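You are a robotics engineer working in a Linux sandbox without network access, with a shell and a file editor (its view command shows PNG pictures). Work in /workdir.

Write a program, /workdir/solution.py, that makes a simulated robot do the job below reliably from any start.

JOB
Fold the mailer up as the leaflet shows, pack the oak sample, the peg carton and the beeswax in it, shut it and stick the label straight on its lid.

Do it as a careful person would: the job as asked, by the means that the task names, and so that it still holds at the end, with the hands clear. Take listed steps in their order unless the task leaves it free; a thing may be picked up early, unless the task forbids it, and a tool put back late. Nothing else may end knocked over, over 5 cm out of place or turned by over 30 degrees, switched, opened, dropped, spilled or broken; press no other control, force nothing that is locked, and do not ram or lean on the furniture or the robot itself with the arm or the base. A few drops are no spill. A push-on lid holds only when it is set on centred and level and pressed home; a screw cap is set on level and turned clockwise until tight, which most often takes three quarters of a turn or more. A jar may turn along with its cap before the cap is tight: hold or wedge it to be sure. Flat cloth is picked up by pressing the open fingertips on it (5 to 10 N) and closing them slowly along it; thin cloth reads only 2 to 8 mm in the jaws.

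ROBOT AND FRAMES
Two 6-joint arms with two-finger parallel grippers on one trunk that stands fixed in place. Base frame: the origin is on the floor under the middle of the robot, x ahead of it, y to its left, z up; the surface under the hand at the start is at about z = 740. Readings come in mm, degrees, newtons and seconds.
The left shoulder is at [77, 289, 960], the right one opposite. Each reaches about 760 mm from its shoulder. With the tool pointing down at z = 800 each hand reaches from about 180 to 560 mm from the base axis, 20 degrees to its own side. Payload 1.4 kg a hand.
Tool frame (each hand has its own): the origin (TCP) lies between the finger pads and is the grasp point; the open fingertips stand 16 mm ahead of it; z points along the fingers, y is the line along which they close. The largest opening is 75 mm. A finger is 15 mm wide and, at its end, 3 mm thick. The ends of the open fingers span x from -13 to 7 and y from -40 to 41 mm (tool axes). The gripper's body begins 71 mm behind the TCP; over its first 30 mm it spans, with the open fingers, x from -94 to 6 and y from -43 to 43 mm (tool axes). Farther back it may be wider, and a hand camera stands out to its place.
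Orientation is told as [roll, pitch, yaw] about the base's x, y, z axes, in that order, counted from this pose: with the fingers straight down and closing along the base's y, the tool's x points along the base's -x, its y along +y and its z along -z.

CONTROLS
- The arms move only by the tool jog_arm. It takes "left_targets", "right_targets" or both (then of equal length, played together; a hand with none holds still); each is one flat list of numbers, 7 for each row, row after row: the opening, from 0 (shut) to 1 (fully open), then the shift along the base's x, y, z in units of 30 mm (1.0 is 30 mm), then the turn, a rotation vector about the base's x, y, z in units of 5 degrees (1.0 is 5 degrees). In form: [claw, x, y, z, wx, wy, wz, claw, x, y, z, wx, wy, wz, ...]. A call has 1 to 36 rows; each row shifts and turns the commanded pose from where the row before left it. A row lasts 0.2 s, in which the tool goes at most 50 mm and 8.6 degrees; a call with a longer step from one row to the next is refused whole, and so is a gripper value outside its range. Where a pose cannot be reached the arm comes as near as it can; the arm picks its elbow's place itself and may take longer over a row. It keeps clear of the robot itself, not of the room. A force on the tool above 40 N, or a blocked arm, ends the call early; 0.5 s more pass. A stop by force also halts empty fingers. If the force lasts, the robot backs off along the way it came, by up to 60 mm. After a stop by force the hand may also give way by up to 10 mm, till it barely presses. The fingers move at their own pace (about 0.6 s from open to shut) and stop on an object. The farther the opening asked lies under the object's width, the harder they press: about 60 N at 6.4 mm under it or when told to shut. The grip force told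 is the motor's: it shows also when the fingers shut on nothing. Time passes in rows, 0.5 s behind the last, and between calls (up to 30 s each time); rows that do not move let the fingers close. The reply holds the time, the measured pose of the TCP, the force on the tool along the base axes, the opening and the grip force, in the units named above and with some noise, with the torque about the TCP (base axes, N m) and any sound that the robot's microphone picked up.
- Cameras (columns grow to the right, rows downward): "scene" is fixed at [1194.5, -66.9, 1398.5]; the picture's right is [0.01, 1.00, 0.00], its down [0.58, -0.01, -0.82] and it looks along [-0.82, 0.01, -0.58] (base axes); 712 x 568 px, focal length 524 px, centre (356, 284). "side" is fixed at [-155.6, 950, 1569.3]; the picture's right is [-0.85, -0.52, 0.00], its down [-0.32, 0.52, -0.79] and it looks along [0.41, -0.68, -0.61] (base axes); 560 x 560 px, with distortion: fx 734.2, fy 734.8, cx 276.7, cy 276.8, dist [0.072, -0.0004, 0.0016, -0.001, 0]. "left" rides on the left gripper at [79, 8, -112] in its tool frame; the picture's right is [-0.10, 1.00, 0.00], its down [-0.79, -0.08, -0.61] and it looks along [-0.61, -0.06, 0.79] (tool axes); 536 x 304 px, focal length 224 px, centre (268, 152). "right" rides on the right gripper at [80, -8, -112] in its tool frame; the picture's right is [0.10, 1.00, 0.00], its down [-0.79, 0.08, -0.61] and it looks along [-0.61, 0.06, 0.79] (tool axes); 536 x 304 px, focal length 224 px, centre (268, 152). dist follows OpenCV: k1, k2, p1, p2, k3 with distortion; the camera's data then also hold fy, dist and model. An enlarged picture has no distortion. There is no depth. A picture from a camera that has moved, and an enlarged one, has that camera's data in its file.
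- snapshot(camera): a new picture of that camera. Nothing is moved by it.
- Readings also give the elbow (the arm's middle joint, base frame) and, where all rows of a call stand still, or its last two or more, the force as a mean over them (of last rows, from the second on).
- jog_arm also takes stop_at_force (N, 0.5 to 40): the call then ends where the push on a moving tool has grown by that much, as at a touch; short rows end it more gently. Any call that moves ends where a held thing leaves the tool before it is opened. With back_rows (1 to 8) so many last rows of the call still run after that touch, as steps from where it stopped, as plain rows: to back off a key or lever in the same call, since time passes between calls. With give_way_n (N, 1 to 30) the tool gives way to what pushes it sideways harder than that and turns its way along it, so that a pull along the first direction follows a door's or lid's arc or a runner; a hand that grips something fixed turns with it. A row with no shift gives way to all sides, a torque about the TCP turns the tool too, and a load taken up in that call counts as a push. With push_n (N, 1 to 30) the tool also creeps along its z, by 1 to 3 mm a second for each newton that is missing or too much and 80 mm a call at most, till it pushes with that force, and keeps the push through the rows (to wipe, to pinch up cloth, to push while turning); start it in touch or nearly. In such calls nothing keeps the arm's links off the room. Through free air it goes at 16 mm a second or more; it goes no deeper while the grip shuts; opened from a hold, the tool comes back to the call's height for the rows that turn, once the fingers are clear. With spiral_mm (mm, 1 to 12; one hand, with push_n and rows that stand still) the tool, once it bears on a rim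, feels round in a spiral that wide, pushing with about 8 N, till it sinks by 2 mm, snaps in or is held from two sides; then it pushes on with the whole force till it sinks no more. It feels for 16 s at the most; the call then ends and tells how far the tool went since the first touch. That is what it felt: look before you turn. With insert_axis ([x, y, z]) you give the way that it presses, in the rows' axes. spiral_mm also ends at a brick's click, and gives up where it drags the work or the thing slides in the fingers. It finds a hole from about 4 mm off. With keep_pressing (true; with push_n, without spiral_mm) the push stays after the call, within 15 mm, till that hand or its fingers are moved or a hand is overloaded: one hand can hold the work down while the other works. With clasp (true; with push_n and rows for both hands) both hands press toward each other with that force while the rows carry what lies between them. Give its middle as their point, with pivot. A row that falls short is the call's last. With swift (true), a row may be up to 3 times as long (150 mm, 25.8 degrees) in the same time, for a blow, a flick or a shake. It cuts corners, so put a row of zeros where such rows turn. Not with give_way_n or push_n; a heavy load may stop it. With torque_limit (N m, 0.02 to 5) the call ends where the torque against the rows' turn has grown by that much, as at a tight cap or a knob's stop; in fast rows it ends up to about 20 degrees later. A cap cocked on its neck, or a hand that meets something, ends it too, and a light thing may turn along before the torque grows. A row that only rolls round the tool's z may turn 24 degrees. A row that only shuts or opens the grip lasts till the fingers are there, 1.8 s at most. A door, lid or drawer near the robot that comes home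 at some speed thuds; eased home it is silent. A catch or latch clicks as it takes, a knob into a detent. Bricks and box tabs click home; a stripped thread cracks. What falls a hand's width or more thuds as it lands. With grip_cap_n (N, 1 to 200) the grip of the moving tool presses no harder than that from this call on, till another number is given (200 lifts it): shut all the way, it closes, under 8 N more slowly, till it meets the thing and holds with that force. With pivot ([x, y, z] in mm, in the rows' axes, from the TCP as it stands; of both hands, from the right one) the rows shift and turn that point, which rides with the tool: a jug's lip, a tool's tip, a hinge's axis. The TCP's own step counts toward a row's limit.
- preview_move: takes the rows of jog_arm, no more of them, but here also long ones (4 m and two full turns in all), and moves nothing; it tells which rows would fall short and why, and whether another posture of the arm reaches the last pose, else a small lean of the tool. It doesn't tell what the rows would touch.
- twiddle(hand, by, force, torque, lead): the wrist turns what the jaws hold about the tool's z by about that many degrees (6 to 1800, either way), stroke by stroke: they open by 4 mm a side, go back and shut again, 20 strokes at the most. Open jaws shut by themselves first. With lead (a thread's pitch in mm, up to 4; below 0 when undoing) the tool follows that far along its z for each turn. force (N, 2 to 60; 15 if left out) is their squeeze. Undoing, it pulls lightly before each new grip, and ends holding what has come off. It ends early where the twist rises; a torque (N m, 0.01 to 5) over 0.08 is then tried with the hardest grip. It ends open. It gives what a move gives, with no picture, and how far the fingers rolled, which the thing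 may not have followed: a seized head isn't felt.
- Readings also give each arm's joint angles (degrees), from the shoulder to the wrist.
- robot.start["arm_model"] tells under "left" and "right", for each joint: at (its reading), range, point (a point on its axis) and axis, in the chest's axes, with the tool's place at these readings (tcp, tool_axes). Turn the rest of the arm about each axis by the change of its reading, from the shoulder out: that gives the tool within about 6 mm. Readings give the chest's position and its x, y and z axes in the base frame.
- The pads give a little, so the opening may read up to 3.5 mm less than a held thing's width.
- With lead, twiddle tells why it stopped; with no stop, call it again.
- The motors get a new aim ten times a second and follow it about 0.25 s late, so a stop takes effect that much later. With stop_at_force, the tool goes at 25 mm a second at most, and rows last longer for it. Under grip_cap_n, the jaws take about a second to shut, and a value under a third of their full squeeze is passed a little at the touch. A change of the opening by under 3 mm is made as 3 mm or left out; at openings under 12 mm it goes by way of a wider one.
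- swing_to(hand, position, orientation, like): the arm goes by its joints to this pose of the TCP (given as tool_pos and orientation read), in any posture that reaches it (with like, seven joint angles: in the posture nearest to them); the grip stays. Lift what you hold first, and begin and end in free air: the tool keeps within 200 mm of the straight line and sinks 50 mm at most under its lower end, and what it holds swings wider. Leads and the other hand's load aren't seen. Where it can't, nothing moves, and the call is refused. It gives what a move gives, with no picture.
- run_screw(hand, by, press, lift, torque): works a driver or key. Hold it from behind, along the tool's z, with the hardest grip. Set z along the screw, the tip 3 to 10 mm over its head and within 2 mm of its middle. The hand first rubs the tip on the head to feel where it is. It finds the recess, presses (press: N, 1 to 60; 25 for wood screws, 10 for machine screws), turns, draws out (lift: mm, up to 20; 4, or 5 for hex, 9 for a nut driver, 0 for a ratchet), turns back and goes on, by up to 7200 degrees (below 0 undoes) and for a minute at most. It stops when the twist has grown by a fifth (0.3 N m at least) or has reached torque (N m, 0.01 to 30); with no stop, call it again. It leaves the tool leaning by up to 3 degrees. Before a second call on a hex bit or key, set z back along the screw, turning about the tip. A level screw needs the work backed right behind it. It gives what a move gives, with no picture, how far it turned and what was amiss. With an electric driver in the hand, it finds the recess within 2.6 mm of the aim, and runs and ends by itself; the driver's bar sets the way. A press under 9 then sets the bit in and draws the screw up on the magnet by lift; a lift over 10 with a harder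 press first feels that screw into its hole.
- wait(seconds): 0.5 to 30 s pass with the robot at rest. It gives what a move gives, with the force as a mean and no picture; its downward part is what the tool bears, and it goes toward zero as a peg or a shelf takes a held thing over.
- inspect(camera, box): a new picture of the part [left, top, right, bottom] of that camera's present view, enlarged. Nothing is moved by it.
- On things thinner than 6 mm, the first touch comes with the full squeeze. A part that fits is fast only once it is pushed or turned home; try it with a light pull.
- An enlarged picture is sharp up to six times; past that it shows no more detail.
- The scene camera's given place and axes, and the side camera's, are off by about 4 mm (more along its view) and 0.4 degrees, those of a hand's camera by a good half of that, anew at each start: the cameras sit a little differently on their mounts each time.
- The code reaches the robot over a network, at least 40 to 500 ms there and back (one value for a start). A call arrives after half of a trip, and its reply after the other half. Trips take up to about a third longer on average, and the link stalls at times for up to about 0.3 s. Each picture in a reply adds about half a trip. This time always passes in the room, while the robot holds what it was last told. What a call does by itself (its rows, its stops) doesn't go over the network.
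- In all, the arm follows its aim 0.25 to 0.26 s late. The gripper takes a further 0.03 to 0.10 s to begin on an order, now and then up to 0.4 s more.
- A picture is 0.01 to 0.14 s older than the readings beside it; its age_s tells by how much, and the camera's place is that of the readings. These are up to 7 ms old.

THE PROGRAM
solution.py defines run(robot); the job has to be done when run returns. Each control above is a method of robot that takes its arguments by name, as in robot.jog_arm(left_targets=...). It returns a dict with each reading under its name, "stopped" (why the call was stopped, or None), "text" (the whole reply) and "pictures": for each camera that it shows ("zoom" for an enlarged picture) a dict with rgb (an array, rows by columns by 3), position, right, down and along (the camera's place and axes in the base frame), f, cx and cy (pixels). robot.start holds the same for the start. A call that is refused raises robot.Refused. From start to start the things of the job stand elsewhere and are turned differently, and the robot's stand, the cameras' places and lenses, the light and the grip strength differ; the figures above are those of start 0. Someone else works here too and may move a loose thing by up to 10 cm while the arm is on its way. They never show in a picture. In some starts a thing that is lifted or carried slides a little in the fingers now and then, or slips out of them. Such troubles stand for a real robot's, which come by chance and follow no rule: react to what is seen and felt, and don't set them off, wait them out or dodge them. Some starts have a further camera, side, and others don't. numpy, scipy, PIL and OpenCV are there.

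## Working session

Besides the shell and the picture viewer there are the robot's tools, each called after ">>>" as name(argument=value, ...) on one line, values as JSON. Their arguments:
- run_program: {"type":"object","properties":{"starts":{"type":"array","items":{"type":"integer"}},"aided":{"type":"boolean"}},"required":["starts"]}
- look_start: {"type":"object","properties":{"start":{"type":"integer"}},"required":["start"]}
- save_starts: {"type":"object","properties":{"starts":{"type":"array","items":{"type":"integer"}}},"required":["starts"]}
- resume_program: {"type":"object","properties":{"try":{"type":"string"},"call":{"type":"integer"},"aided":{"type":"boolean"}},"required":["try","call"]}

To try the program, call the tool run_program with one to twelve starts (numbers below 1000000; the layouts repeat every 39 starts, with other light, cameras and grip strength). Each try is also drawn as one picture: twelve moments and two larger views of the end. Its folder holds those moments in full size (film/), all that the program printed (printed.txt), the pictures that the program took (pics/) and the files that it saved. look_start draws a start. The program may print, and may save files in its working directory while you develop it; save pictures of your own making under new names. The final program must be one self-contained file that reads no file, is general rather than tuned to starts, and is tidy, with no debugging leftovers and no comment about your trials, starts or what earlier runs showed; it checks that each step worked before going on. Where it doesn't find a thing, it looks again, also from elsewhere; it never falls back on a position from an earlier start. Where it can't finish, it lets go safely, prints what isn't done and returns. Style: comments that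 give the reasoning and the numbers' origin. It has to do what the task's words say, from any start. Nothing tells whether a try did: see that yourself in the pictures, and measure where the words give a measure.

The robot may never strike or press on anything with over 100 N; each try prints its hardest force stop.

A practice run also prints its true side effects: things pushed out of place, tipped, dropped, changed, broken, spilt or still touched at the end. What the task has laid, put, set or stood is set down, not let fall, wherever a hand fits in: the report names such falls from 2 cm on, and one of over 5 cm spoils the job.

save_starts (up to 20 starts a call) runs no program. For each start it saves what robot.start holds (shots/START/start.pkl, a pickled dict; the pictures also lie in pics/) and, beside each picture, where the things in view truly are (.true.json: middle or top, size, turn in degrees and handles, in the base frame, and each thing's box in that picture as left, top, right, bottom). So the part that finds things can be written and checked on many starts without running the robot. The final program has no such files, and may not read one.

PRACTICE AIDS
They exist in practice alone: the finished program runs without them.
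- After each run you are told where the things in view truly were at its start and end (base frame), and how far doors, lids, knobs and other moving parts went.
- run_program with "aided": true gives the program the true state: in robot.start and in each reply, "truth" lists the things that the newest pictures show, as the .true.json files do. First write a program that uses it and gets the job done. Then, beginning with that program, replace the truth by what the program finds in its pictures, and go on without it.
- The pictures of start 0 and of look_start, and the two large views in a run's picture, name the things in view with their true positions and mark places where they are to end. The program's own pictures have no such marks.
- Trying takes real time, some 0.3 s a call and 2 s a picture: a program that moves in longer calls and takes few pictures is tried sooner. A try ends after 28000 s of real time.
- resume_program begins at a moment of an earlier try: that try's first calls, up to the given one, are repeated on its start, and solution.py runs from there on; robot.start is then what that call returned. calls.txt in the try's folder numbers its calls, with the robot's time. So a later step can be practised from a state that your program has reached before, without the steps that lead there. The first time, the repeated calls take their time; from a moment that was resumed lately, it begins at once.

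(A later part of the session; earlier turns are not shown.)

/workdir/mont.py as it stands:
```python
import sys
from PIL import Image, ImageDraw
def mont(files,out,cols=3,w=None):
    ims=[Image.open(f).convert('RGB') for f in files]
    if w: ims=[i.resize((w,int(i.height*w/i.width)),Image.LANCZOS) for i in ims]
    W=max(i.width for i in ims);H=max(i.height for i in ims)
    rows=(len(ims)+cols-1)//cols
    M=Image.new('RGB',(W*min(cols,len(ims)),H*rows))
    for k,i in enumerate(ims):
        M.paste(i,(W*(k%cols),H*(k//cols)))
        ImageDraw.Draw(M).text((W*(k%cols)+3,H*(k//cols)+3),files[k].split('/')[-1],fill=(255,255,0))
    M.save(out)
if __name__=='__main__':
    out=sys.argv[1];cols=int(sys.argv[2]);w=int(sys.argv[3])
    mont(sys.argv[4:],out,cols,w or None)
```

```bash
cd /workdir && cat src/n_job.py src/y_dev.py src/c_world.py
```

```text
# ---------------------------------------------------------------- the job

def area(points):
    """The part of the table's grid that points cover."""
    covered = np.zeros(TABLE_GRID.shape, np.uint8)
    covered[cells(flat(points))] = 1
    return cv2.morphologyEx(covered, cv2.MORPH_CLOSE, np.ones((8, 8))) > 0


class Packer(Labeller):
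    def cost(self, parts, lie):
        return sum(shortfall(self.scripts[part].margins(self.world, self.room, *lie)).sum() for part in parts)

    def best_lie(self, *parts):
        """Where the mailer has to lie for these parts of the job, and how short of room the arms still are there."""
        def cost(lie):
            return self.cost(parts, lie) + 1e-6 * np.sum(((lie - (390, 5, -90)) * (3, 1, 4)) ** 2)

        tried = sorted((np.array([x, y, yaw]) for x in (340, 370, 400) for y in range(-150, 151, 50) for yaw in (-125, -110, -95, -80)), key=cost)
        found = min((minimize(cost, lie, method="Nelder-Mead", options=dict(
            initial_simplex=lie + np.r_[np.zeros((1, 3)), np.diag([15, 25, 6])], xatol=1, fatol=0.02, maxfev=60))
            for lie in tried[:3]), key=lambda result: result.fun)
        return found.x, found.fun

    def choose_lies(self):
        both, cost = self.best_lie("ears", "box")
        self.lies = {"ears": both, "box": both, "lid": self.best_lie("lid")[0]}
        if cost > 0.6:
            (ears, first), (box, second) = self.best_lie("ears"), self.best_lie("box")
            if first + second < cost - 0.3:
                self.lies.update(ears=ears, box=box)
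        self.say('lies', self.lies, cost)

    def busy_area(self):
        """Where the blank will be pushed along, and where card and hands will come down to the goods' height."""
        parts = [apply(lying(self.lie() + share * self.short_of(self.lies["ears"])), EDGE_POINT) for share in np.linspace(0.3, 1, 8)]
        for part, lie in self.lies.items():
            script = self.scripts[part]
            points = apply(shift(*lie[:2]) @ spin(Z, lie[2]), np.vstack([script.hands, script.card]))
            parts.append(points[points[:, 2] < TABLE + 32])
        # Beside the box, the hand needs room to take a good.
        return Plan(area(np.vstack(parts + [solid(grid(flat(self.lies["lid"]) + 45, 155, 175, 10), 0).reshape(-1, 3)])))

    def clear_table(self):
        busy = self.busy_area()

        def room_of(good):
            return busy.distance[good.beyond(TABLE_GRID, good.place, good.yaw) < 0].min()

        for good in sorted(self.room.goods, key=room_of):
            if room_of(good) < 22:
                self.carry(good, *self.depots(good, busy), 25)

    def settle(self, part):
        """Brings the mailer to where this part of the job can be done, unless it lies well enough."""
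        goal = self.lies[part]
        for tries in range(18):
            off, cost = np.linalg.norm(self.short_of(goal) * LIE_SCALE), self.cost([part], self.lie())
            if off < 8 + tries or off < 40 and cost < (1.25 + tries / 20) * self.cost([part], goal) + 0.2:
                return self.park(*HANDS)
            (self.drag if max(self.world.angles().values()) > 80 else self.push_blank)(goal)
        raise Hindered("the mailer could not be brought within reach")

    def packed(self, good):
        return np.all(np.abs(apply(inverse(self.world.floor()), solid(good.place, TABLE))[:2]) < (65, 38))

    def pile(self, good):
        """How high the box's floor and the other goods in it reach."""
        return CARD + sum(other.size[2] for other in self.room.goods if other is not good and self.packed(other))

    def find_again(self, good):
        """Looks for a good that has left the jaws, first in the box if that stands. In the box's shade the oak's hue
        is lost, but the first good is all that is not blue there."""
        if self.locked("left"):
            base = self.pile(good)
            inside = Thing(good.name, good.size, good.corner, good.looks if base > CARD else looks_unlike_card, base)
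            inside.place = flat(self.lie())
            self.travel("left", self.placed("left", [aim((25, 0, 105 + base), 0, (14, 0), OPEN)])[0], 105)
            if self.spot(inside, self.toned([self.view("left")]), 50) and self.packed(inside):
                good.place, good.yaw, good.base = inside.place, inside.yaw, base
                return
        good.base = 0
        self.search_for(good)

    def pack(self, good):
        """The fingers only fit in the middle of the box, so the goods are stacked there."""
        self.park(*HANDS)
        self.survey()
        floor = self.world.floor()
        self.carry(good, [floor @ shift(z=self.pile(good)) @ spin(Z, 180)], [0], 97, -210 * floor[:3, 0])
        self.find_again(good)

    def recover(self, ranges):
        """Sets down what is carried, lets go of all, draws the hands back and looks at everything afresh."""
        good = self.carrying
        self.withdraw()
        for cameras in (HANDS, HANDS + tuple(self.fixed)):
            with suppress(Hindered):
                self.survey(ranges, 12, cameras)
                break
        else:
            if self.angle("back") < 20:
                self.stand_by(*HANDS)
                self.find_blank([self.view(name) for name in HANDS + tuple(self.fixed)])
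        if good:
            self.find_again(good)

    def withdraw(self):
        good, self.carrying = self.carrying, None
        for arm in self.arms.values():
            arm.restart()
        if good and self.arms["left"].width > good.size[1] - 6:
            held = self.arms["left"].aim
            with suppress(Hindered):
                self.push(50, 2, stop_at_force=12, left=[held.moved(shift(z=TABLE + 4 - apply(held.tool, held.at)[2]))])
            self.arms["left"].restart()
        for hand, arm in self.arms.items():
            loose = arm.aim.but(min(max(arm.width + 8, 30), OPEN))
            with suppress(Hindered):
                self.push(rest=3, grip_cap_n=200, **{hand: [loose]})
                if loose.tool[2, 3] < TABLE + 90 or loose.tool[2, 2] > -0.8:
                    self.go(speed=90, **{hand: [loose.drawn_back(60)]})
        within_reach = np.abs(self.short_of((390, 0, -90)) / (80, 200, 40)).max() < 1
        for hand, arm in self.arms.items():
            with suppress(Hindered, self.robot.Refused):
                (self.park if within_reach else self.stand_by)(hand)
                if arm.adrift:
                    self.anchor(hand)

    def attempt(self, what, action, done=None, ranges=(), tries=4):
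        """Tries a step till it has gone through and, where there is a test for that, is done."""
        for _ in range(tries):
            try:
                action()
                if done is None or done():
                    return
                self.say('NOT DONE', what)
            except (Hindered, self.robot.Refused) as trouble:
                self.say('TROUBLE', what, trouble)
            self.recover(ranges)
            if done and done():
                return
        raise Hindered(f"could not {what}")

    def fold(self, part, step):
        def action():
            if not any(map(self.holds, HANDS)):
                self.settle(part)
            step.action()

        self.attempt(step.what, action, step.done, step.ranges)

    def prepare(self):
        self.explore()
        self.choose_lies()

    def stick_label(self):
        self.attempt("take the label", self.take_label)
        # Off the feeder the label has only one try; what of it has got on the lid is still pressed down.
        with suppress(Hindered):
            self.attempt("lay the label", self.lay_label, tries=1)
        self.attempt("press the label on", self.wipe_label)
        self.check_label()

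    def agenda(self):
        """What is to be done, in order."""
        self.scripts = rehearse(self)
        return [("look round", self.prepare),
                ("make room", partial(self.attempt, "make room", self.clear_table)),
                *((step.what, partial(self.fold, "ears", step)) for step in self.ear_steps()),
                *((step.what, partial(self.fold, "box", step)) for step in self.box_steps()),
                ("bring the box", partial(self.attempt, "bring the box", partial(self.settle, "lid"))),
                *((f"pack {k}", lambda k=k: self.attempt("pack", partial(self.pack, self.room.goods[k]), partial(self.packed, self.room.goods[k]))) for k in range(3)),
                *((step.what, partial(self.fold, "lid", step)) for step in self.lid_steps()),
                ("stick the label", self.stick_label)]


import resource, pickle, os, copy, time, traceback, glob, re
np.set_printoptions(precision=1, suppress=True, linewidth=200)
FAKE = os.environ.get('V'); NUMBER = int(FAKE or re.findall(r'start(\d+)', os.getcwd())[-1])
class Stub:
    def __init__(s, robot, start): s.robot, s.start = robot, start
    def __getattr__(s, k): return getattr(s.robot, k)
def freeze(o):
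    if isinstance(o, (Room, Plan, Thing)): return ('#', type(o).__name__, freeze(o.__dict__))
    if callable(o): return ('#', 'fn', o.__name__)
    return {k: freeze(v) for k, v in o.items()} if isinstance(o, dict) else [freeze(v) for v in o] if isinstance(o, list) else o
def thaw(o):
    if isinstance(o, tuple) and o[:1] == ('#',):
        if o[1] == 'fn': return globals()[o[2]]
        r = object.__new__(globals()[o[1]]); r.__dict__.update(thaw(o[2])); return r
    return {k: thaw(v) for k, v in o.items()} if isinstance(o, dict) else [thaw(v) for v in o] if isinstance(o, list) else o
TOP = globals().get('Packer', Folder)
class Dev(TOP):
    def __init__(s, robot):
        s.n = 0; s.tr = {}; s.fits = []; s.out = open('log.txt', 'a'); s.clock = 0; s.done = None; s.fresh = []; c = None; now = robot.start
        if now['clock'] > 1:
            f = min(glob.glob(f'/workdir/ckpt/{NUMBER}_*.pkl'), key=lambda f: (round(abs(float(f[:-4].split('_')[-1]) - now['clock']), 1), -os.path.getmtime(f)))
            c = pickle.load(open(f, 'rb')); robot = Stub(robot, c.get('start') or pickle.load(open(f'/workdir/ckpt/start{NUMBER}.pkl', 'rb'))); s.say('resumed', f, now['clock'])
        s.upd(robot.start); s.cams = {k: View(v) for k, v in robot.start['pictures'].items() if k not in HANDS}
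        super().__init__(robot)
        if c:
            s.__dict__.update(thaw(c['dev'])); s.world.__dict__.update(c['world'])
            for h, a in s.arms.items():
                a.__dict__.update(c[h]); a.aim = Aim(**c[h + 'aim']); a.read(now)
        fit = s.world.fit
        def logged(views, *a, **o):
            w = s.world; g = fit(views, *a, **o)
            if s.done: s.say(f'   look {s.n} {g[0]}/{g[1]}', w.x[w.at['mailer']], ' '.join(f'{s.short(k)}={a:.0f}' for k, a in w.angles().items() if abs(a) > 1.5), '|', s.state())
            return g
        s.world.fit = logged
    def reckon(s, views, ranges, slid):
        vs = []
        for v in views:
            v = copy.copy(v); v.rgb = v.rgb.clip(0, 255).astype(np.uint8); v.tones = None; vs.append(v.__dict__)
        w = s.world; rec = dict(n=s.n, views=vs, x0=w.x.copy(), P0=w.P.copy(), seen=dict(w.last_seen_at), ranges=ranges, slid=slid, mounts=w.mounts, truth={k: s.tr[k] for k in s.fresh}, old=dict(s.tr))
        try: super().reckon(views, ranges, slid)
        finally: s.dump(dict(rec, x=w.x.copy()))
    def checkpoint(s, name):
        s.done = name
        if FAKE: return
        s.call('wait', seconds=0.5)
        f = f'/workdir/ckpt/start{NUMBER}.pkl'
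        if not os.path.exists(f): pickle.dump(s.robot.start, open(f, 'wb'))
        c = dict( dev=freeze({k: v for k, v in s.__dict__.items() if k in ('n', 'tr', 'done') + KEEP}), world={k: v for k, v in s.world.__dict__.items() if k not in ('chains', 'fit')})
        for h, a in s.arms.items(): c[h] = {k: v for k, v in a.__dict__.items() if k not in ('world', 'chain', 'aim')}; c[h + 'aim'] = a.aim.__dict__
        pickle.dump(c, open(f'/workdir/ckpt/{NUMBER}_{name.replace(" ", "-")}_{s.clock}.pkl', 'wb')); s.say(f'== {name} done at call {s.n} t={s.clock:.0f}')
    def upd(s, r):
        for t in r.get('truth', []): s.tr[t['name']] = t
        if 'truth' in r: s.fresh = [t['name'] for t in r['truth']]
        s.clock = r.get('clock', s.clock)
        if 'left_grip_force' in r: s.last = r
    def call(s, tool, **a):
        r = super().call(tool, **a); s.n += 1; s.upd(r)
        if tool in ('jog_arm', 'swing_to', 'wait'):
            extra = [l for l in r['text'].split('\n') if not any(l.startswith(k) for k in ('clock', 'left_', 'right_', 'chest', 'left joints allow', 'right joints allow', 'stops so far'))]
            extra += [(k, v) for k, v in r.items() if k not in s.robot.start and k != 'truth' and not k.startswith(HANDS)]
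            if extra: s.say('  ', s.n, extra)
        return r
    def say(s, *a): print(*a, file=s.out, flush=True)
    def short(s, k): return ''.join(w[0] for w in k.split()) if ' ' in k else k[:2]
    def now(s, k, default=0): return s.tr.get('mailer ' + k, {}).get('now', default)
    def zoom(s, name, P, half):
        v = s.cams[name]; p = v.project(P); h = half * v.f[0] / v.depth(P)
        return s.call('inspect', camera=name, box=[int(p[0] - h), int(p[1] - h), int(p[0] + h), int(p[1] + h)])
    def peek(s, half=200):
        for n in s.cams: s.zoom(n, s.world.floor()[:3, 3] + (0, 0, 50), half)
    def state(s):
        m = s.tr.get('mailer')
        return ("M=%.0f,%.0f,%.0f,%.0f,%.0f " % (*m['centre'], m['yaw'], m['tilt']) if 'mailer' in s.fresh else '') + ' '.join(s.short(n[7:]) + f"={s.tr[n]['now']:.0f}" for n in s.fresh if abs(s.tr[n].get('now', 0)) >= 1.5)
    def show(s, tag, *hs):
        B = inverse(s.world.floor()); out = f"{s.n} t={s.clock:.0f} {tag}:"
        for h in hs:
            a = s.arms[h]; p = apply(B @ a.tool(), a.aim.at)
            out += f" {h[0]} {np.round(p).astype(int)} err{np.round(p - apply(B @ a.aim.tool, a.aim.at)).astype(int)} w{a.width:.1f} g{s.last[h + '_grip_force']:.0f} F{np.round(B[:3, :3] @ a.force).astype(int)}"
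        s.say(out, s.state())
    def seen(s, th, score, place, yaw):
        t = s.tr.get(th.name); e = ''
        if t: e = 'err %.1f %.1f %.1f z=%.0f tilt=%.0f%s' % ((place - flat(t['centre'])).real, (place - flat(t['centre'])).imag, 0 if th.corner else (yaw - t['yaw'] + 90) % 180 - 90, t['centre'][2], t['tilt'], '' if th.name in s.fresh else ' old')
        s.say(f'   seen {s.n} {th.name} {score:.2f} {place:.0f} {yaw:.0f}', e)
    def dump(s, fit):
        with open('fits.pkl', 'ab') as f: pickle.dump(fit, f)
    def save(s):
        pickle.dump(dict(start={k: v for k, v in s.robot.start.items() if k != 'pictures'}), open('log.pkl', 'wb'))
KEEP = ('room', 'lies', 'clicks', 'curled')
def run(robot):
    t0 = time.time(); d = Dev(robot); todo = stages(d); names = [n for n, _ in todo]
    try:
        for name, step in todo[names.index(d.done) + 1 if d.done else 0:]:
            step(); d.checkpoint(name)
    except Exception as e: d.say('FAILED', name, traceback.format_exc() if not isinstance(e, Hindered) else e)
    d.say('END', d.n, d.clock, 'cpu', round(time.process_time()), 'wall', round(time.time() - t0), 'MB', resource.getrusage(0).ru_maxrss // 1000)
    d.save()


# ---------------------------------------------------------------- what is known

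class World:
    """A Kalman filter over the errors of both arms, the fixed cameras, the mailer's place and its creases."""

    def __init__(self, start):
        self.chains = {hand: Chain(start, hand) for hand in HANDS}
        spread = {"mailer": [30, 30, 10], "creases": [0.2] * len(CREASES)}
        for hand in HANDS:
            spread[hand, "joints"] = [1, 1.5, 1.5, 3, 3, 3]
            spread[hand, "base"] = [10, 10, 8, 0.7, 0.7, 0.7]
            spread[hand, "tool"] = [1, 1, 1]
            spread[hand, "sag"] = [0.15, 0.15, 0.2]
            spread[hand, "play"] = [0.04, 0.03, 0.03, 0.07, 0.07, 0.07]
            spread[hand, "drift"] = DRIFT
        for camera in ("scene", "side"):
            spread[camera] = [5, 5, 5, 0.4, 0.4, 0.4]
        ends = np.cumsum([len(s) for s in spread.values()])
        self.at = {key: np.arange(end - len(s), end) for (key, s), end in zip(spread.items(), ends)}
        self.x = np.zeros(ends[-1])
        self.P = np.diag(np.concatenate(list(spread.values())) ** 2.0)
        for hand in HANDS:
            self.x[self.at[hand, "sag"]] = (0.28, 0.1, 0.42)
            self.x[self.at[hand, "play"]] = (-0.14, -0.02, 0, -0.03, -0.04, -0.08)
        self.mounts = {hand: nominal_mount(hand) for hand in HANDS}
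        self.last_seen_at = {hand: self.chains[hand].at for hand in HANDS}

    def floor(self):
        x, y, yaw = self.x[self.at["mailer"]]
        return shift(x, y, TABLE) @ spin(Z, yaw)

    def angles(self):
        return dict(zip(CREASES, self.x[self.at["creases"]]))

    def frames(self):
        return panel_frames(self.floor(), self.angles())

    def reset(self, index, values, spread):
        self.x[index] = values
        self.P[index, :] = self.P[:, index] = 0
        self.P[index, index] = np.square(spread)

    def index(self, crease):
        return self.at["creases"][CREASES.index(crease)]

    def expect(self, crease, angle, spread):
        self.reset([self.index(crease)], angle, spread)

    def loosen(self, mm, degrees):
        """The mailer may have slid by about that much."""
        index = self.at["mailer"]
        self.P[index, index] += np.square([mm, mm, degrees])

    def sag(self, hand, q):
        """What each of the three pitch joints bears: the reach of the next joint's middle, in units of 250 mm."""
        tool, points, axes = self.chains[hand].forward(q)
        middles = np.array([points[3], (points[3] + points[5]) / 2, (points[5] + tool[:3, 3]) / 2])
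        return np.cross(middles - points[1:4], -Z) @ axes[1] / (250, 250, 100)

    def correction(self, hand, q, way):
        """The pose that carries the tool from where it is read to where it is."""
        chain, x, at = self.chains[hand], self.x, self.at
        error = x[at[hand, "joints"]] + x[at[hand, "drift"]] + x[at[hand, "play"]] * way
        error[1:4] += x[at[hand, "sag"]] * self.sag(hand, q)
        return (nudge(x[at[hand, "base"]], chain.points[0]) @ chain.forward(q + error)[0]
                @ shift(*x[at[hand, "tool"]]) @ inverse(chain.forward(q)[0]))

    def place(self, view):
        """Sets the view's camera; returns a point and how the camera moves about it with each unknown."""
        A = np.zeros((6, len(self.x)))
        if view.name not in HANDS:
            about = view.told[:3, 3]
            view.camera = nudge(self.x[self.at[view.name]], about) @ view.told
            A[:, self.at[view.name]] = np.eye(6)
            return about, A
        hand, chain = view.name, self.chains[view.name]
        tool = self.correction(hand, view.q, view.way) @ view.told @ inverse(nominal_mount(hand))
        view.camera = tool @ self.mounts[hand]
        J = chain.jacobian(view.q)
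        A[:, self.at[hand, "joints"]] = A[:, self.at[hand, "drift"]] = J
        A[:, self.at[hand, "sag"]] = J[:, 1:4] * self.sag(hand, view.q)
        A[:, self.at[hand, "play"]] = J * view.way
        A[:, self.at[hand, "base"]] = np.eye(6)
        A[:3, self.at[hand, "base"][3:]] = np.radians(np.cross(np.eye(3), tool[:3, 3] - chain.points[0])).T
        A[:3, self.at[hand, "tool"]] = tool[:3, :3]
        return tool[:3, 3], A

    def wander(self, hand, q):
        """The part of an arm's error that no model holds fades as the arm leaves the place where it was seen."""
        kept = 0.8 * np.exp(-np.linalg.norm(q - self.last_seen_at[hand]) / 60)
        index = self.at[hand, "drift"]
        self.x[index] *= kept
        self.P[index, :] *= kept
        self.P[:, index] *= kept
        self.P[index, index] += (1 - kept ** 2) * np.square(DRIFT)
        self.last_seen_at[hand] = q

    def misses(self, view, reach):
        """How far the view's edges lie from where they are expected, and how the unknowns move them."""
        about, A = self.place(view)
        frames = self.frames()
        edges = Edges(view, frames, view.hidden)
        if len(edges.points) == 0:
            return edges, np.zeros((0, len(self.x))), np.zeros(0), np.zeros(0, bool)
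        misses, found = edges.search(view, reach)
        points, across = edges.points, edges.across
        J = -np.hstack([across, np.radians(np.cross(points - about, across))]) @ A
        J[:, self.at["mailer"]] = np.c_[across[:, :2], np.radians(np.cross(points - frames["floor"][:3, 3], across)[:, 2])]
        for k, name in enumerate(CREASES):
            _, at, axis, _ = PANELS[name]
            rides = np.array([name in lineage(panel) for panel in PANELS])[edges.panel]
            moment = np.radians(np.cross(points - apply(frames[name], at), across)) @ frames[name][:3, :3] @ axis
            J[:, self.at["creases"][k]] = moment * rides
        return edges, J, misses, found

    def search(self, views, choices):
        """Tries the values of each group of unknowns in turn, and keeps those whose silhouette covers most card.
        Scores are in square millimetres; each degree or millimetre off the expected value costs 4."""
        votes = [card_votes(view) * (2 * view.depth(self.floor()[:3, 3]) / view.f[0]) ** 2 for view in views]
        expected = self.x.copy()

        def score(index, values):
            self.x[index] = values
            frames = self.frames()
            return (sum(np.sum(vote * silhouette(view, frames, vote.shape)) for view, vote in zip(views, votes))
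                    - 4 * np.abs(values - expected[index]).max())

        for index, rows in choices * min(len(choices), 3):
            self.x[index] = max([self.x[index], *rows], key=partial(score, index))

    def fit(self, views, reaches=(12, 8, 5, 3, 2, 2)):
        """Moves the unknowns till the blank's edges lie on those in the views. Returns the share that does."""
        for view in views:
            if view.name in HANDS:
                self.wander(view.name, view.q)
        before, prior = self.x.copy(), np.linalg.inv(self.P)
        for reach in reaches:
            parts = [self.misses(view, reach) for view in views]
            J, misses, found = (np.concatenate([part[k] for part in parts]) for k in (1, 2, 3))
            step, information = robust_step(J[found], misses[found], reach / 3, prior, self.x - before)
            self.x = self.x + step
        self.P = np.linalg.inv(information)
        for view in views:
            self.place(view)
        good = found & (np.abs(misses - J @ step) < 1.2)
        return good.sum(), len(good)


DRIFT = [0.08, 0.1, 0.1, 0.2, 0.2, 0.2]
```

```bash
cd /workdir && cat L.sh P.sh S.sh t64.py; ./L.sh 067 110 360 430 260 | awk '!(/look/ && p==$2) {print} {p=$2}'
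```

```text
#!/bin/bash
# L.sh RUN START FROM TO [width]: log lines between two calls
awk -v a=$3 -v b=$4 '{n=($1=="look"||$1=="seen")?$2:$1; if (n ~ /^[0-9]+$/) c=n+0; if (c>=a && c<=b) print}' /workdir/runs/$1_start$2/log.txt | sed -E 's/ +/ /g; s/\[ /[/g; s/\.0([],])/\1/g; s/ (lfe|rfe|lbe|rbe)=(9[0-5]|8[89])//g' | grep -v "^ [0-9]* \[(.stops so far" | cut -c1-${5:-210}
#!/bin/bash
# P.sh RUN START CALL... : montage of the pictures taken at those calls -> tmp/m.png
python3 - "$@" <<'F'
import sys,glob,re
from mont import mont
d=f'/workdir/runs/{sys.argv[1]}_start{sys.argv[2]}'
L=[l.split() for l in open(d+'/calls.txt') if l[0].isdigit()]
shots=[int(l[0]) for l in L if l[3] in('snapshot','inspect')]
fs=[f for f in sorted(glob.glob(d+'/pics/*.png'),key=lambda f:int(f.split('/')[-1].split('_')[0])) if not f.split('/')[-1].startswith('000')]
assert len(fs)==len(shots),(len(fs),len(shots))
sel=[fs[shots.index(int(n))] for n in sys.argv[3:]]
mont(sel,'/workdir/tmp/m.png',2 if len(sel)<5 else 3,536 if len(sel)<5 else 450)
F
#!/bin/bash
# S.sh RUN: troubles and the end of each start
for d in /workdir/runs/$1_*; do echo -n "== $(basename $d | sed 's/.*start//'): "; grep "^==" $d/log.txt | tail -1 | sed 's/== //' | tr '\n' ' '; grep "^END" $d/log.txt
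awk '{n=($1=="look"||$1=="seen")?$2:$1; if (n ~ /^[0-9]+$/) c=n+0; if ($0 ~ /TROUBLE|NOT DONE|FAILED|Error/ || ($0 ~ /^ +[0-9]+ \[/ && $0 !~ /heard: click/ && $0 !~ /^ +[0-9]+ \[\(.stops so far/)) print "   ", c, $0}' $d/log.txt | sed -E 's/ +/ /g' | cut -c1-${2:-150} | head -${3:-7}; done
import glob,re,sys
for d in sorted(glob.glob('runs/06[126]_*')):
    L=open(d+'/log.txt').read().split('\n'); out=[]; 
    def g(l,k):
        m=re.search(r' '+k+r'=(-?\d+)',l.split('M=')[-1] if 'M=' in l else l); return m[1] if m else '--'
    n=0; on=False
    for i,l in enumerate(L):
        if ' landed:' in l: out.append('land'+re.sub(r' +',' ',re.search(r'err(\[.*?\])',l)[1]))
        if ' spread:' in l:
            lk=[x for x in L[i:i+8] if ' look ' in x][-1:]
            e=re.search(r'fr=(\d+) ba=(\d+)',lk[0]) if lk else None
            out.append('spr'+re.sub(r' +',' ',re.search(r'err(\[.*?\])',l)[1])+f" bw={g(l,'bw')} fw={g(l,'fw')} lbe={g(l,'lbe')} lfe={g(l,'lfe')} est b{e[2] if e else ''} f{e[1] if e else ''}"); on=True
        if on and re.search(r'pinched \d+:',l): n+=1
        if on and l.startswith('== raise'): on=False
    print(d[5:].replace('_start','/'),' '.join(out),'pinches',n)
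360 t=556 back 94: r [89 27 -2] err[1 -2 -2] w2.3 g54 F[-3 5 10] M=388,69,743,-94,1 row=18 bw=92 low=17
 look 362 116/286 [390. 60.3 -95.4] fr=49 ba=93 li=-32 ro=19 lo=17 | M=388,69,743,-94,1 row=18 bw=92 low=17
367 t=564 landed: l [-87 37 67] err[-1 1 0] w67.6 g0 F[-1 -4 18] M=387,68,741,-95,0 row=18 low=17
371 t=572 alone: l [-87 37 67] err[-1 1 0] w67.6 g0 F[0 -4 19] M=387,68,741,-95,0 low=17 bw=92 li=-32
 look 373 231/390 [390.9 63.3 -94.9] fr=48 ba=91 li=-29 ro=19 lo=17 | M=387,68,741,-95,0 low=17 bw=92 li=-32
376 t=582 pinched: r [89 -58 63] err[0 0 -2] w2.7 g7 F[-1 2 3] M=388,68,741,-94,0 low=17 row=18 fw=49
377 t=584 front: r [92 -7 43] err[4 5 -1] w3.0 g5 F[3 -5 2] M=391,67,741,-93,0 row=18 low=17 fw=91
378 t=585 up: r [92 -14 31] err[3 -2 -7] w3.0 g5 F[-1 3 9] M=391,67,741,-93,0 row=18 low=17 fw=89
379 t=587 both: l [-86 3 67] err[0 0 1] w67.6 g0 F[0 3 20] M=391,67,741,-93,0 row=18 low=17 fw=90
383 t=594 alone: l [-86 6 67] err[0 3 1] w67.6 g0 F[0 2 21] M=391,67,741,-93,0 low=17 bw=90 fw=92
384 t=595 closed: l [-86 6 67] err[0 3 1] w63.1 g1 F[1 0 21] M=391,67,742,-93,0 low=17 bw=92 fw=92
385 t=597 spread: l [-87 8 68] err[0 5 1] w69.5 g0 F[0 -2 21] M=391,67,741,-93,0 low=17 bw=88 fw=91
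 look 387 223/327 [394. 61.7 -92.9] fr=91 ba=87 li=-28 ro=19 lo=17 | M=391,67,741,-93,0 low=17 bw=88 fw=91
389 t=605 upright: r [90 -11 134] err[-5 1 4] w74.9 g0 F[3 0 1] M=391,67,744,-93,1 riw=7 rwt=8 low=17 row=83
390 t=608 level: r [40 -18 74] err[5 1 -1] w71.1 g0 F[4 -2 5] M=391,67,741,-93,0 rwt=67 riw=28 row=90 lbe=87 low=17
391 t=609 45: r [58 -20 37] err[8 -1 -4] w49.4 g1 F[6 -4 3] M=391,67,741,-93,0 row=89 riw=74 rwt=74 lbe=87 low=17 fw=91
392 t=611 72: r [64 -19 34] err[-5 0 4] w27.7 g1 F[5 -6 2] M=391,67,741,-93,0 riw=82 row=88 rwt=75 lbe=87 low=17 fw=91
393 t=613 pinched 0: r [86 -20 30] err[-3 -1 -1] w13.7 g13 F[4 -3 3] M=391,67,741,-93,0 riw=103 row=90 rwt=71 lbe=87 low=17 fw=91
394 t=615 pinched 13: r [86 -20 31] err[-2 -1 0] w14.8 g29 F[-9 2 2] M=391,67,741,-93,0 riw=119 row=90 rwt=53 lbe=87 low=17
395 t=617 pinched 13: r [87 -19 31] err[-1 0 0] w14.4 g54 F[-11 7 2] M=391,67,741,-93,0 riw=119 row=90 rwt=53 lbe=87 low=17
396 t=620 pinched 0: r [88 -20 30] err[0 -1 -1] w8.4 g50 F[4 -4 3] M=391,67,741,-93,0 riw=117 row=90 rwt=62 lbe=87 low=17
399 t=625 drawn down: r [89 -23 12] err[1 -4 -14] w10.6 g9 F[3 -1 12] M=391,67,741,-93,0 row=90 riw=116 rwt=64 lbe=87 low=17
402 t=631 pinched 13: r [110 -26 17] err[21 -7 -14] w10.3 g53 F[-11 2 1] M=385,44,741,-93,0 row=90 riw=118 rwt=61 lbe=68 lfe=86 low=14
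405 t=637 drawn down: r [111 -29 11] err[23 -10 -15] w15.2 g9 F[8 0 13] M=385,45,741,-93,0 row=90 riw=113 rwt=66 lbe=58 lfe=86 low=13
408 t=642 pinched 0: r [106 -28 25] err[17 -9 -6] w8.7 g54 F[0 0 -2] M=386,46,752,-93,6 row=90 riw=118 lbe=48 rwt=62 lfe=86 low=13
411 t=647 drawn down: r [109 -31 5] err[21 -12 -21] w14.1 g9 F[8 -2 10] M=384,47,741,-94,0 row=90 riw=118 lbe=37 rwt=62 lfe=86 low=9
415 t=654 opened: r [95 -21 20] err[7 -2 -2] w31.9 g1 F[3 1 3] M=386,47,750,-93,5 row=89 riw=106 lbe=34 rwt=55 low=9 lfe=86
 look 417 25/258 [393.3 61.8 -92.7] fr=91 ba=87 li=-28 ro=70 rt=70 ri=70 lo=17 | M=380,41,768,-90,16 rwt=39 riw=74 lbe=34 row=87 low=16 lfe=86
422 t=663 home: r [68 -11 63] err[-19 -11 -9] w0.0 g42 F[-3 -3 10] M=369,9,741,-62,0 riw=70 lbe=56 rwt=32 row=95 rfe=136 rbe=96 fw=64 low=16
 look 425 19/319 [395.6 42.4 -84.4] fr=91 ba=87 li=-28 ro=59 lo=17 | M=379,-3,759,-61,18 lbe=59 fw=53 riw=70 low=16 rwt=36 row=54
TROUBLE raise the walls and roll the right side the mailer has been moved
```

```bash
cd /workdir && ./L.sh 067 95 300 450 230 | awk '!(/look/ && p==$2) {print} {p=$2}'; echo; ./L.sh 067 90 395 492 230 | awk '!(/look/ && p==$2) {print} {p=$2}'
```

```text
 look 301 109/278 [387.6 -0.3 -85.5] fr=48 ba=95 li=-32 ro=17 lo=20 | M=389,2,743,-85,1 row=16 bw=92 low=20
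303 t=462 landed: l [-88 35 66] err[-1 -1 0] w67.6 g0 F[0 2 17] M=387,1,741,-85,0 row=16 low=20
307 t=469 alone: l [-88 36 66] err[-1 -1 -1] w67.6 g0 F[0 1 17] M=388,1,741,-85,0 low=20 bw=92 li=-31
 look 309 221/396 [386.3 1.5 -85.2] fr=45 ba=92 li=-29 ro=17 lo=20 | M=388,1,741,-85,0 low=20 bw=92 li=-31
313 t=478 pinched: r [89 -63 64] err[0 -1 -1] w2.9 g8 F[2 -2 4] M=388,1,741,-85,0 low=20 row=16 fw=48
314 t=480 front: r [92 -5 45] err[4 7 0] w3.0 g4 F[4 -10 4] M=391,1,741,-84,0 row=16 low=19 fw=92
315 t=481 up: r [92 -6 39] err[3 6 1] w3.0 g5 F[-1 2 14] M=391,1,741,-84,0 row=16 low=19 fw=92
316 t=483 both: l [-87 4 66] err[0 1 -1] w67.6 g0 F[2 4 20] M=391,1,741,-84,0 row=16 low=19 fw=92
320 t=489 alone: l [-87 4 66] err[0 1 -1] w68.0 g0 F[0 3 20] M=391,1,741,-84,0 low=19 bw=92 fw=92
321 t=490 closed: l [-87 5 66] err[0 2 -1] w62.7 g0 F[1 3 20] M=390,1,741,-83,0 low=19 bw=92 fw=92
322 t=492 spread: l [-87 6 67] err[0 3 0] w69.5 g0 F[1 2 19] M=390,1,741,-83,0 low=19 bw=88 fw=91
 look 324 220/365 [389.1 1.3 -83.3] fr=91 ba=88 li=-27 ro=17 lo=20 | M=390,1,741,-83,0 low=19 bw=88 fw=91
327 t=501 upright: r [92 -12 131] err[-3 0 1] w74.5 g0 F[2 -9 0] M=390,1,742,-83,0 riw=7 rwt=7 low=19 row=84
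328 t=504 level: r [37 -15 76] err[3 4 1] w70.6 g0 F[1 1 5] M=390,1,741,-83,0 rwt=68 riw=24 row=90 low=19
329 t=505 45: r [56 -15 41] err[6 4 1] w50.1 g1 F[-1 0 3] M=390,1,741,-83,0 riw=60 row=87 rwt=79 low=19 fw=91
330 t=506 72: r [66 -15 35] err[-2 4 5] w27.6 g0 F[2 -5 2] M=390,1,741,-83,0 riw=77 row=88 rwt=79 low=19 fw=91
331 t=509 pinched 0: r [87 -16 31] err[-2 3 0] w17.4 g15 F[1 0 3] M=390,1,741,-83,0 riw=88 row=89 rwt=81 low=19 fw=91
332 t=511 pinched 13: r [88 -16 32] err[0 3 1] w14.2 g27 F[-7 2 1] M=390,1,741,-83,0 riw=110 row=90 rwt=64 low=19
333 t=513 pinched 13: r [89 -15 32] err[1 4 1] w13.9 g53 F[-7 5 3] M=390,1,741,-83,0 riw=110 row=90 rwt=64 low=19
334 t=516 pinched 0: r [90 -16 31] err[2 3 0] w8.4 g53 F[2 -5 3] M=390,1,741,-83,0 riw=109 row=90 rwt=71 low=19
337 t=521 drawn down: r [91 -16 24] err[2 3 -2] w10.3 g10 F[2 0 16] M=390,1,741,-83,0 riw=104 row=90 rwt=76 low=19
340 t=526 pinched 13: r [103 -24 26] err[15 -5 -5] w10.8 g53 F[-10 7 2] M=389,-13,741,-83,0 riw=110 row=90 rwt=70 lbe=72 lfe=85 low=17
343 t=531 drawn down: r [104 -26 22] err[16 -7 -4] w12.2 g11 F[5 -1 15] M=389,-13,741,-83,0 riw=102 row=90 rwt=78 lbe=72 lfe=86 low=17
346 t=536 pinched 0: r [101 -24 26] err[12 -5 -5] w8.5 g53 F[2 0 0] M=389,-13,743,-83,1 riw=104 row=90 rwt=76 lbe=72 lfe=86 low=17
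349 t=541 drawn down: r [104 -24 21] err[15 -5 -5] w12.0 g12 F[4 0 15] M=389,-13,741,-83,0 riw=102 row=90 rwt=78 lbe=72 lfe=86 low=17
353 t=546 opened: r [91 -17 23] err[3 2 1] w31.6 g0 F[1 4 0] M=389,-12,743,-83,1 riw=104 row=90 rwt=75 lbe=72 lfe=86 low=17 fw=89
 look 355 134/271 [387.8 0.3 -83.4] fr=90 ba=88 li=-27 ro=80 rt=80 ri=80 lo=20 | M=389,-12,743,-83,1 lbe=72 lfe=86 rwt=75 low=17 riw=104 row=90
357 t=551 home: r [94 -12 45] err[7 -12 -27] w0.0 g41 F[1 -4 3] M=389,-12,741,-83,0 rwt=75 riw=104 row=90 lbe=72 lfe=86 low=16
 look 360 135/268 [387.5 -1.3 -83.6] fr=90 ba=88 li=-27 ro=80 rt=80 ri=80 lo=20 | M=390,-12,742,-83,0 lbe=72 lfe=86 rwt=75 low=16 riw=104 row=90
362 t=557 pinched 0: r [100 -21 26] err[11 -2 -5] w9.8 g7 F[5 -6 2] M=389,-12,742,-83,0 riw=105 row=90 rwt=76 lbe=72 lfe=86 low=16
365 t=562 drawn down: r [101 -21 24] err[13 -2 -2] w11.8 g11 F[5 -1 16] M=389,-12,741,-83,0 riw=103 row=90 rwt=77 lbe=72 lfe=86 low=16
368 t=567 pinched 13: r [99 -19 25] err[10 0 -6] w13.0 g28 F[-6 2 0] M=389,-12,741,-83,0 row=90 riw=110 rwt=66 lbe=71 lfe=86 low=16
369 t=569 pinched 13: r [100 -19 25] err[11 0 -6] w12.4 g54 F[-4 5 1] M=389,-12,741,-83,0 row=90 riw=109 rwt=67 lbe=71 lfe=86 low=16
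370 t=571 pinched 0: r [99 -20 28] err[10 -1 -3] w8.5 g53 F[6 -5 2] M=390,-12,743,-83,1 riw=107 row=90 rwt=73 lbe=71 lfe=86 low=16
373 t=576 drawn down: r [100 -21 22] err[12 -2 -4] w11.5 g11 F[6 -2 15] M=389,-12,741,-84,0 riw=104 row=90 rwt=76 lbe=71 lfe=87 low=16
376 t=581 pinched 13: r [102 -24 24] err[13 -5 -7] w10.9 g53 F[-10 8 1] M=389,-15,741,-84,0 row=90 riw=110 rwt=68 lbe=70 lfe=87 low=15
379 t=587 drawn down: r [103 -25 21] err[14 -6 -5] w12.4 g10 F[3 1 14] M=389,-14,741,-84,0 row=90 riw=102 rwt=78 lbe=70 lfe=87 low=15
382 t=591 pinched 0: r [100 -24 24] err[11 -5 -7] w8.5 g53 F[2 0 0] M=389,-14,743,-84,1 riw=104 row=90 rwt=76 lbe=70 lfe=87 low=15
385 t=596 drawn down: r [103 -24 20] err[14 -5 -6] w12.2 g12 F[6 -3 15] M=389,-14,741,-84,0 row=90 riw=103 rwt=78 lbe=70 lfe=87 low=15
389 t=602 opened: r [91 -18 22] err[2 1 0] w31.6 g0 F[1 0 1] M=389,-14,743,-84,1 riw=104 row=90 rwt=75 lbe=70 low=15 fw=89
 look 391 132/268 [387.5 -1. -83.9] fr=90 ba=88 li=-27 ro=80 rt=80 ri=80 lo=20 | M=389,-14,743,-84,1 lbe=70 rwt=75 low=15 riw=104 row=90
396 t=610 home: r [93 -8 47] err[6 -8 -25] w0.0 g41 F[0 0 3] M=389,-14,741,-84,0 rwt=76 riw=103 row=90 lbe=69 lfe=87 low=15
 look 399 40/315 [385.5 -1.2 -83.3] fr=90 ba=88 li=-27 ro=65 rt=65 ri=65 lo=20 | M=395,-35,766,-79,15 rwt=74 lbe=55 riw=105 row=90 lfe=83 low=15
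404 t=622 upright again: r [39 -44 78] err[9 -25 -3] w70.3 g0 F[10 -6 6] M=351,25,767,-98,16 lbe=41 row=108 rbe=149 low=21 rwt=34 lfe=84 riw=54 bw=63
405 t=624 45: r [62 -31 26] err[12 -12 -14] w49.0 g0 F[2 -6 0] M=315,62,765,-87,24 lbe=62 rwt=35 low=18 row=62 bw=44 lfe=84 riw=54 fw=48
406 t=625 72: r [70 -26 23] err[1 -7 -7] w27.4 g0 F[2 -3 2] M=315,62,765,-87,24 lbe=62 rwt=36 row=58 low=18 bw=44 riw=54 lfe=84
407 t=627 pinched 0: r [88 -31 19] err[0 -12 -12] w0.0 g41 F[1 -4 1] M=315,62,765,-87,23 lbe=62 rwt=36 row=57 low=18 bw=44 riw=54 lfe=84 fw=48
410 t=632 drawn down: r [94 -43 1] err[6 -24 -25] w0.0 g41 F[2 -4 10] M=315,68,761,-87,19 lbe=62 rwt=48 bw=44 row=51 low=18 lfe=84 riw=62 fw=48
413 t=637 pinched 13: r [95 -26 17] err[7 -7 -14] w0.0 g22 F[0 3 0] M=316,69,764,-87,22 lbe=62 rwt=44 bw=43 low=18 row=50 lfe=84 riw=62 fw=48
416 t=643 drawn down: r [92 -40 1] err[3 -21 -25] w0.0 g22 F[2 -1 9] M=316,71,763,-87,21 lbe=62 rwt=48 bw=43 row=50 low=18 lfe=84 riw=62 fw=48
419 t=648 pinched 13: r [95 -25 18] err[6 -6 -13] w0.0 g41 F[0 3 0] M=316,71,763,-87,21 lbe=62 rwt=44 bw=43 low=18 row=50 lfe=84 riw=62 fw=48
422 t=654 drawn down: r [91 -39 1] err[2 -20 -25] w0.0 g41 F[2 -4 10] M=316,71,763,-87,21 lbe=62 rwt=47 bw=43 row=50 low=18 lfe=84 riw=63 fw=48
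425 t=658 pinched 0: r [95 -28 20] err[6 -9 -11] w0.0 g41 F[0 -2 -2] M=316,71,762,-87,21 lbe=62 rwt=44 bw=43 low=18 row=50 riw=63 lfe=84 fw=48
428 t=663 drawn down: r [92 -40 1] err[3 -21 -25] w0.0 g41 F[3 -6 10] M=316,71,762,-87,21 lbe=62 rwt=46 bw=43 row=49 low=18 lfe=84 riw=63 fw=48
431 t=668 pinched 13: r [96 -27 17] err[7 -8 -14] w0.0 g40 F[-1 -1 -1] M=316,71,762,-87,20 lbe=62 rwt=44 bw=43 low=18 row=49 lfe=84 riw=63 fw=48
434 t=674 drawn down: r [91 -40 1] err[3 -21 -25] w0.0 g41 F[3 -3 10] M=316,71,762,-87,20 lbe=62 rwt=45 row=49 bw=43 low=18 lfe=84 riw=63 fw=48
437 t=678 pinched 0: r [94 -28 20] err[6 -9 -11] w0.0 g41 F[0 -2 -3] M=316,71,762,-87,20 lbe=62 rwt=44 bw=43 low=18 row=49 riw=63 lfe=84 fw=48
440 t=683 drawn down: r [92 -40 0] err[4 -21 -26] w0.0 g41 F[3 -4 10] M=316,71,762,-87,20 lbe=62 rwt=44 bw=43 row=49 low=18 lfe=84 riw=63 fw=48
444 t=688 opened: r [89 -21 16] err[0 -2 -6] w31.9 g0 F[2 0 2] M=315,73,762,-87,20 lbe=62 rwt=44 bw=43 low=18 row=50 lfe=84 riw=63 fw=48
 look 446 8/268 [395.5 0.8 -75. ] fr=90 ba=88 li=-27 ro=92 rt=90 ri=90 lo=20 | M=315,73,761,-87,20 lbe=62 rwt=44 bw=43 riw=63 low=18 lfe=84 row=50 fw=48
TROUBLE raise the walls and roll the right side the mailer has been moved

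397 t=577 alone: l [-88 34 64] err[-2 -3 -3] w67.6 g0 F[-3 -2 17] M=362,-102,741,-93,0 low=19 bw=92 li=-32
 look 399 246/383 [361.7 -101.7 -92.5] fr=47 ba=93 li=-33 rfe=98 ro=19 lo=21 | M=362,-102,741,-93,0 low=19 bw=92 li=-32
403 t=586 pinched: r [87 -60 67] err[-2 0 2] w3.8 g3 F[0 1 0] M=362,-102,742,-93,0 low=19 row=17 fw=48
404 t=588 front: r [90 -6 46] err[1 6 1] w3.0 g5 F[2 -7 3] M=362,-102,741,-92,0 row=17 low=19 fw=90
405 t=589 up: r [91 -9 36] err[2 4 -3] w3.0 g4 F[0 2 10] M=362,-102,741,-92,0 row=17 low=19 fw=78
406 t=591 both: l [-90 3 66] err[-4 0 -1] w67.6 g0 F[2 8 17] M=362,-102,741,-92,0 row=17 low=19 fw=80
410 t=597 alone: l [-93 4 65] err[-6 1 -1] w67.6 g0 F[2 4 19] M=361,-102,744,-93,1 lfe=86 low=19 bw=84 row=17
411 t=598 closed: l [-93 4 65] err[-6 1 -2] w62.3 g0 F[2 3 20] M=361,-102,743,-93,1 lbe=87 lfe=84 low=19 bw=87 fw=83
412 t=599 spread: l [-93 6 66] err[-6 3 -1] w69.9 g0 F[0 4 18] M=361,-102,742,-93,1 lbe=85 lfe=83 low=19 bw=82 row=17
 look 414 242/412 [360.1 -99.9 -92.4] fr=82 ba=85 li=-33 rfe=98 ro=19 lo=21 | M=361,-102,742,-93,1 lbe=85 lfe=83 low=19 bw=82 row=17
415 t=601 balanced: l [-96 1 66] err[-10 7 -1] w69.9 g0 F[0 4 18] M=361,-102,751,-93,6 lbe=83 lfe=81 low=19 row=17 bw=80
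 look 417 84/400 [359.2 -97. -91.1] fr=85 ba=82 li=-34 rfe=98 ro=19 lo=21 | M=361,-101,752,-93,6 lbe=82 lfe=80 low=19 row=17 bw=80
420 t=611 upright: r [90 -11 135] err[-5 1 6] w74.9 g0 F[2 -1 0] M=361,-96,775,-93,21 lbe=64 row=-7 rwt=-2 lfe=67 low=21 riw=-2
421 t=614 level: r [50 -19 68] err[15 0 -7] w71.1 g1 F[4 1 6] M=360,-99,764,-93,14 rfe=153 lbe=58 lfe=62 row=-21 low=15 fw=85
422 t=615 45: r [64 -15 37] err[14 4 -4] w49.4 g0 F[3 -1 4] M=360,-101,754,-93,8 rfe=155 lbe=53 row=-12 lfe=59 low=11 fw=86
423 t=616 72: r [76 -15 31] err[7 4 1] w27.4 g0 F[6 -5 3] M=360,-101,754,-93,7 rfe=150 lbe=52 row=-7 lfe=58 low=10 fw=86
424 t=618 pinched 0: r [96 -17 29] err[7 2 -2] w0.0 g7 F[2 1 2] M=360,-101,754,-93,8 rfe=142 lbe=51 row=-6 lfe=58 low=10 fw=87
427 t=623 drawn down: r [98 -19 8] err[9 0 -18] w0.0 g8 F[4 1 4] M=359,-102,743,-93,1 rfe=151 lbe=48 row=-2 lfe=56 rbe=102 low=8 fw=87
430 t=628 pinched 13: r [91 -18 27] err[2 1 -4] w1.1 g27 F[-2 3 1] M=358,-102,753,-94,7 rfe=135 lbe=48 row=-2 lfe=58 low=9 fw=87
433 t=633 drawn down: r [97 -21 8] err[8 -2 -18] w0.0 g19 F[5 -1 6] M=358,-103,743,-94,1 rfe=151 lbe=45 row=-2 lfe=56 rbe=103 low=7 fw=88
436 t=638 pinched 13: r [102 -26 20] err[14 -7 -11] w0.8 g51 F[-3 3 0] M=352,-105,748,-96,4 rfe=128 row=-2 lbe=42 lfe=59 low=6 fw=89
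439 t=644 drawn down: r [106 -28 11] err[18 -9 -15] w0.0 g49 F[8 -2 8] M=353,-105,744,-96,1 rfe=146 row=-2 lbe=41 lfe=59 low=7 fw=89
442 t=648 pinched 0: r [102 -21 28] err[14 -2 -3] w0.0 g50 F[0 -1 0] M=354,-104,753,-96,7 rfe=133 row=-2 lbe=42 lfe=58 low=7 fw=88
445 t=653 drawn down: r [102 -21 14] err[14 -2 -12] w0.0 g51 F[9 -1 10] M=354,-104,746,-95,3 rfe=141 row=-2 lbe=41 rbe=96 lfe=58 low=7 fw=89
448 t=658 pinched 13: r [107 -25 17] err[18 -6 -14] w2.3 g51 F[-3 6 -2] M=350,-105,746,-97,3 rfe=120 row=-2 lbe=39 lfe=61 low=7 fw=89
451 t=663 drawn down: r [105 -26 15] err[16 -7 -11] w0.4 g51 F[9 -4 10] M=350,-105,746,-97,3 rfe=136 row=-2 lbe=36 lfe=61 low=7 fw=88
454 t=667 pinched 0: r [100 -20 29] err[12 -1 -2] w0.4 g51 F[1 -2 0] M=351,-104,752,-96,7 rfe=130 row=-2 lbe=38 rbe=96 lfe=60 low=7 fw=87
457 t=672 drawn down: r [104 -19 15] err[15 0 -11] w0.4 g51 F[9 -2 11] M=352,-105,746,-95,3 rfe=136 row=-2 lbe=35 lfe=58 low=6 fw=86
461 t=677 opened: r [94 -16 23] err[5 3 1] w32.7 g1 F[2 0 4] M=353,-105,751,-95,6 rfe=144 lbe=37 row=-2 lfe=58 low=6 fw=85
 look 463 71/293 [356. -84.7 -93.7] fr=94 ba=85 li=-34 rfe=98 ro=17 lo=21 | M=352,-105,752,-95,7 lbe=38 lfe=59 low=7 fw=85 row=-3
465 t=685 upright: r [97 -7 132] err[2 5 2] w74.9 g0 F[2 5 2] M=353,-104,758,-95,10 rwt=41 riw=35 lbe=39 lfe=62 row=49 low=10
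466 t=688 level: r [33 -13 75] err[-1 6 0] w71.1 g0 F[0 1 5] M=353,-104,757,-95,10 row=91 rwt=68 riw=51 rfe=97 rbe=96 lbe=39 lfe=62 low=10
467 t=690 45: r [53 -18 39] err[3 1 -2] w49.8 g1 F[1 -3 4] M=353,-104,756,-95,9 row=90 riw=93 rwt=62 lbe=39 lfe=62 low=10
 468 ['stopped in row 3 (right hand): the held thing left the tool; the commanded pose is now the measured one', ('stopped in row 3 (right hand)', 'the held thing left the tool; the commanded pose is now the measured one')]
 469 ['stopped in row 1 (right hand): the held thing left the tool; the commanded pose is now the measured one', ('stopped in row 1 (right hand)', 'the held thing left the tool; the commanded pose is now the measured one')]
470 t=694 72: r [72 -20 29] err[3 -1 -1] w27.7 g2 F[-2 3 0] M=344,-111,755,-90,8 row=89 riw=106 low=8 rwt=59 lbe=62 lfe=30
471 t=696 pinched 0: r [91 -23 27] err[2 -4 -4] w22.0 g15 F[2 -3 1] M=335,-110,754,-87,8 row=90 riw=111 low=8 rwt=59 lbe=75 lfe=30
472 t=698 pinched 13: r [108 -37 17] err[19 -18 -14] w13.7 g22 F[-1 3 0] M=327,-123,755,-91,0 row=90 riw=117 low=-6 rwt=60 lfe=20 lbe=75
473 t=700 pinched 13: r [108 -37 17] err[19 -18 -14] w13.3 g51 F[0 3 0] M=327,-123,755,-91,0 row=90 riw=117 low=-6 rwt=60 lfe=20 lbe=75
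474 t=702 pinched 0: r [94 -30 27] err[5 -11 -4] w12.9 g51 F[4 -2 2] M=336,-110,755,-92,6 row=90 riw=118 lwt=2 low=4 rwt=59 lfe=10 lbe=86
475 t=705 pinched 13: r [110 -37 17] err[21 -18 -14] w12.2 g52 F[1 -1 0] M=329,-125,754,-92,0 row=90 riw=119 low=-6 rwt=59 lfe=17 lbe=72
476 t=707 pinched 0: r [94 -30 27] err[6 -11 -4] w12.2 g52 F[4 -3 2] M=336,-110,754,-92,6 row=90 riw=119 lwt=2 low=4 rwt=59 lfe=10 lbe=86
478 t=710 opened: r [91 -25 18] err[2 -6 -4] w31.9 g1 F[1 0 1] M=337,-114,747,-89,3 row=90 riw=110 low=4 rwt=50 lfe=15 lbe=82
 look 480 24/248 [353.1 -101.9 -92.7] fr=94 ba=85 li=-34 rfe=98 ro=70 rt=70 ri=70 lo=21 | M=323,-126,779,-88,17 rwt=40 riw=91 liw=2 row=88 low=10 lfe=29 lbe=78
485 t=718 home: r [84 -7 58] err[-3 -7 -14] w21.3 g51 F[2 0 8] M=346,-122,743,-81,1 rwt=32 riw=112 row=89 low=4 lbe=78 lfe=37
 look 488 22/315 [337.1 -123.8 -83.7] fr=94 ba=85 li=-34 rfe=98 ro=49 rt=51 ri=51 lo=21 | M=349,-122,741,-82,0 low=2 riw=71 lfe=37 rwt=29 lbe=79 rfe=84 row=51 rbe=84
 489 ['the right forearm leant on something, up to 33 N', 'hardest press of base, trunk or arm so far: 33 N', ('the right forearm leant on something, up to 33 N', ''), ('hardest press of base, trunk or arm so far', '33 N')]
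 490 ['the right forearm leant on something, up to 39 N', 'hardest press of base, trunk or arm so far: 39 N', ('the right forearm leant on something, up to 39 N', ''), ('hardest press of base, trunk or arm so far', '39 N')]
 491 ['the right forearm leant on something, up to 43 N', 'hardest press of base, trunk or arm so far: 43 N', 'stopped in row 3 (right hand): the arm was blocked (forearm on something outside); the commanded pose is now the measur
TROUBLE raise the walls and roll the right side stopped in row 3 (right hand): the arm was blocked (forearm on something outside); the commanded pose is now the measured one
 492 ['the right forearm leant on something, up to 4 N', 'hardest press of base, trunk or arm so far: 43 N', ('the right forearm leant on something, up to 4 N', ''), ('hardest press of base, trunk or arm so far', '43 N'), ('stops 
```

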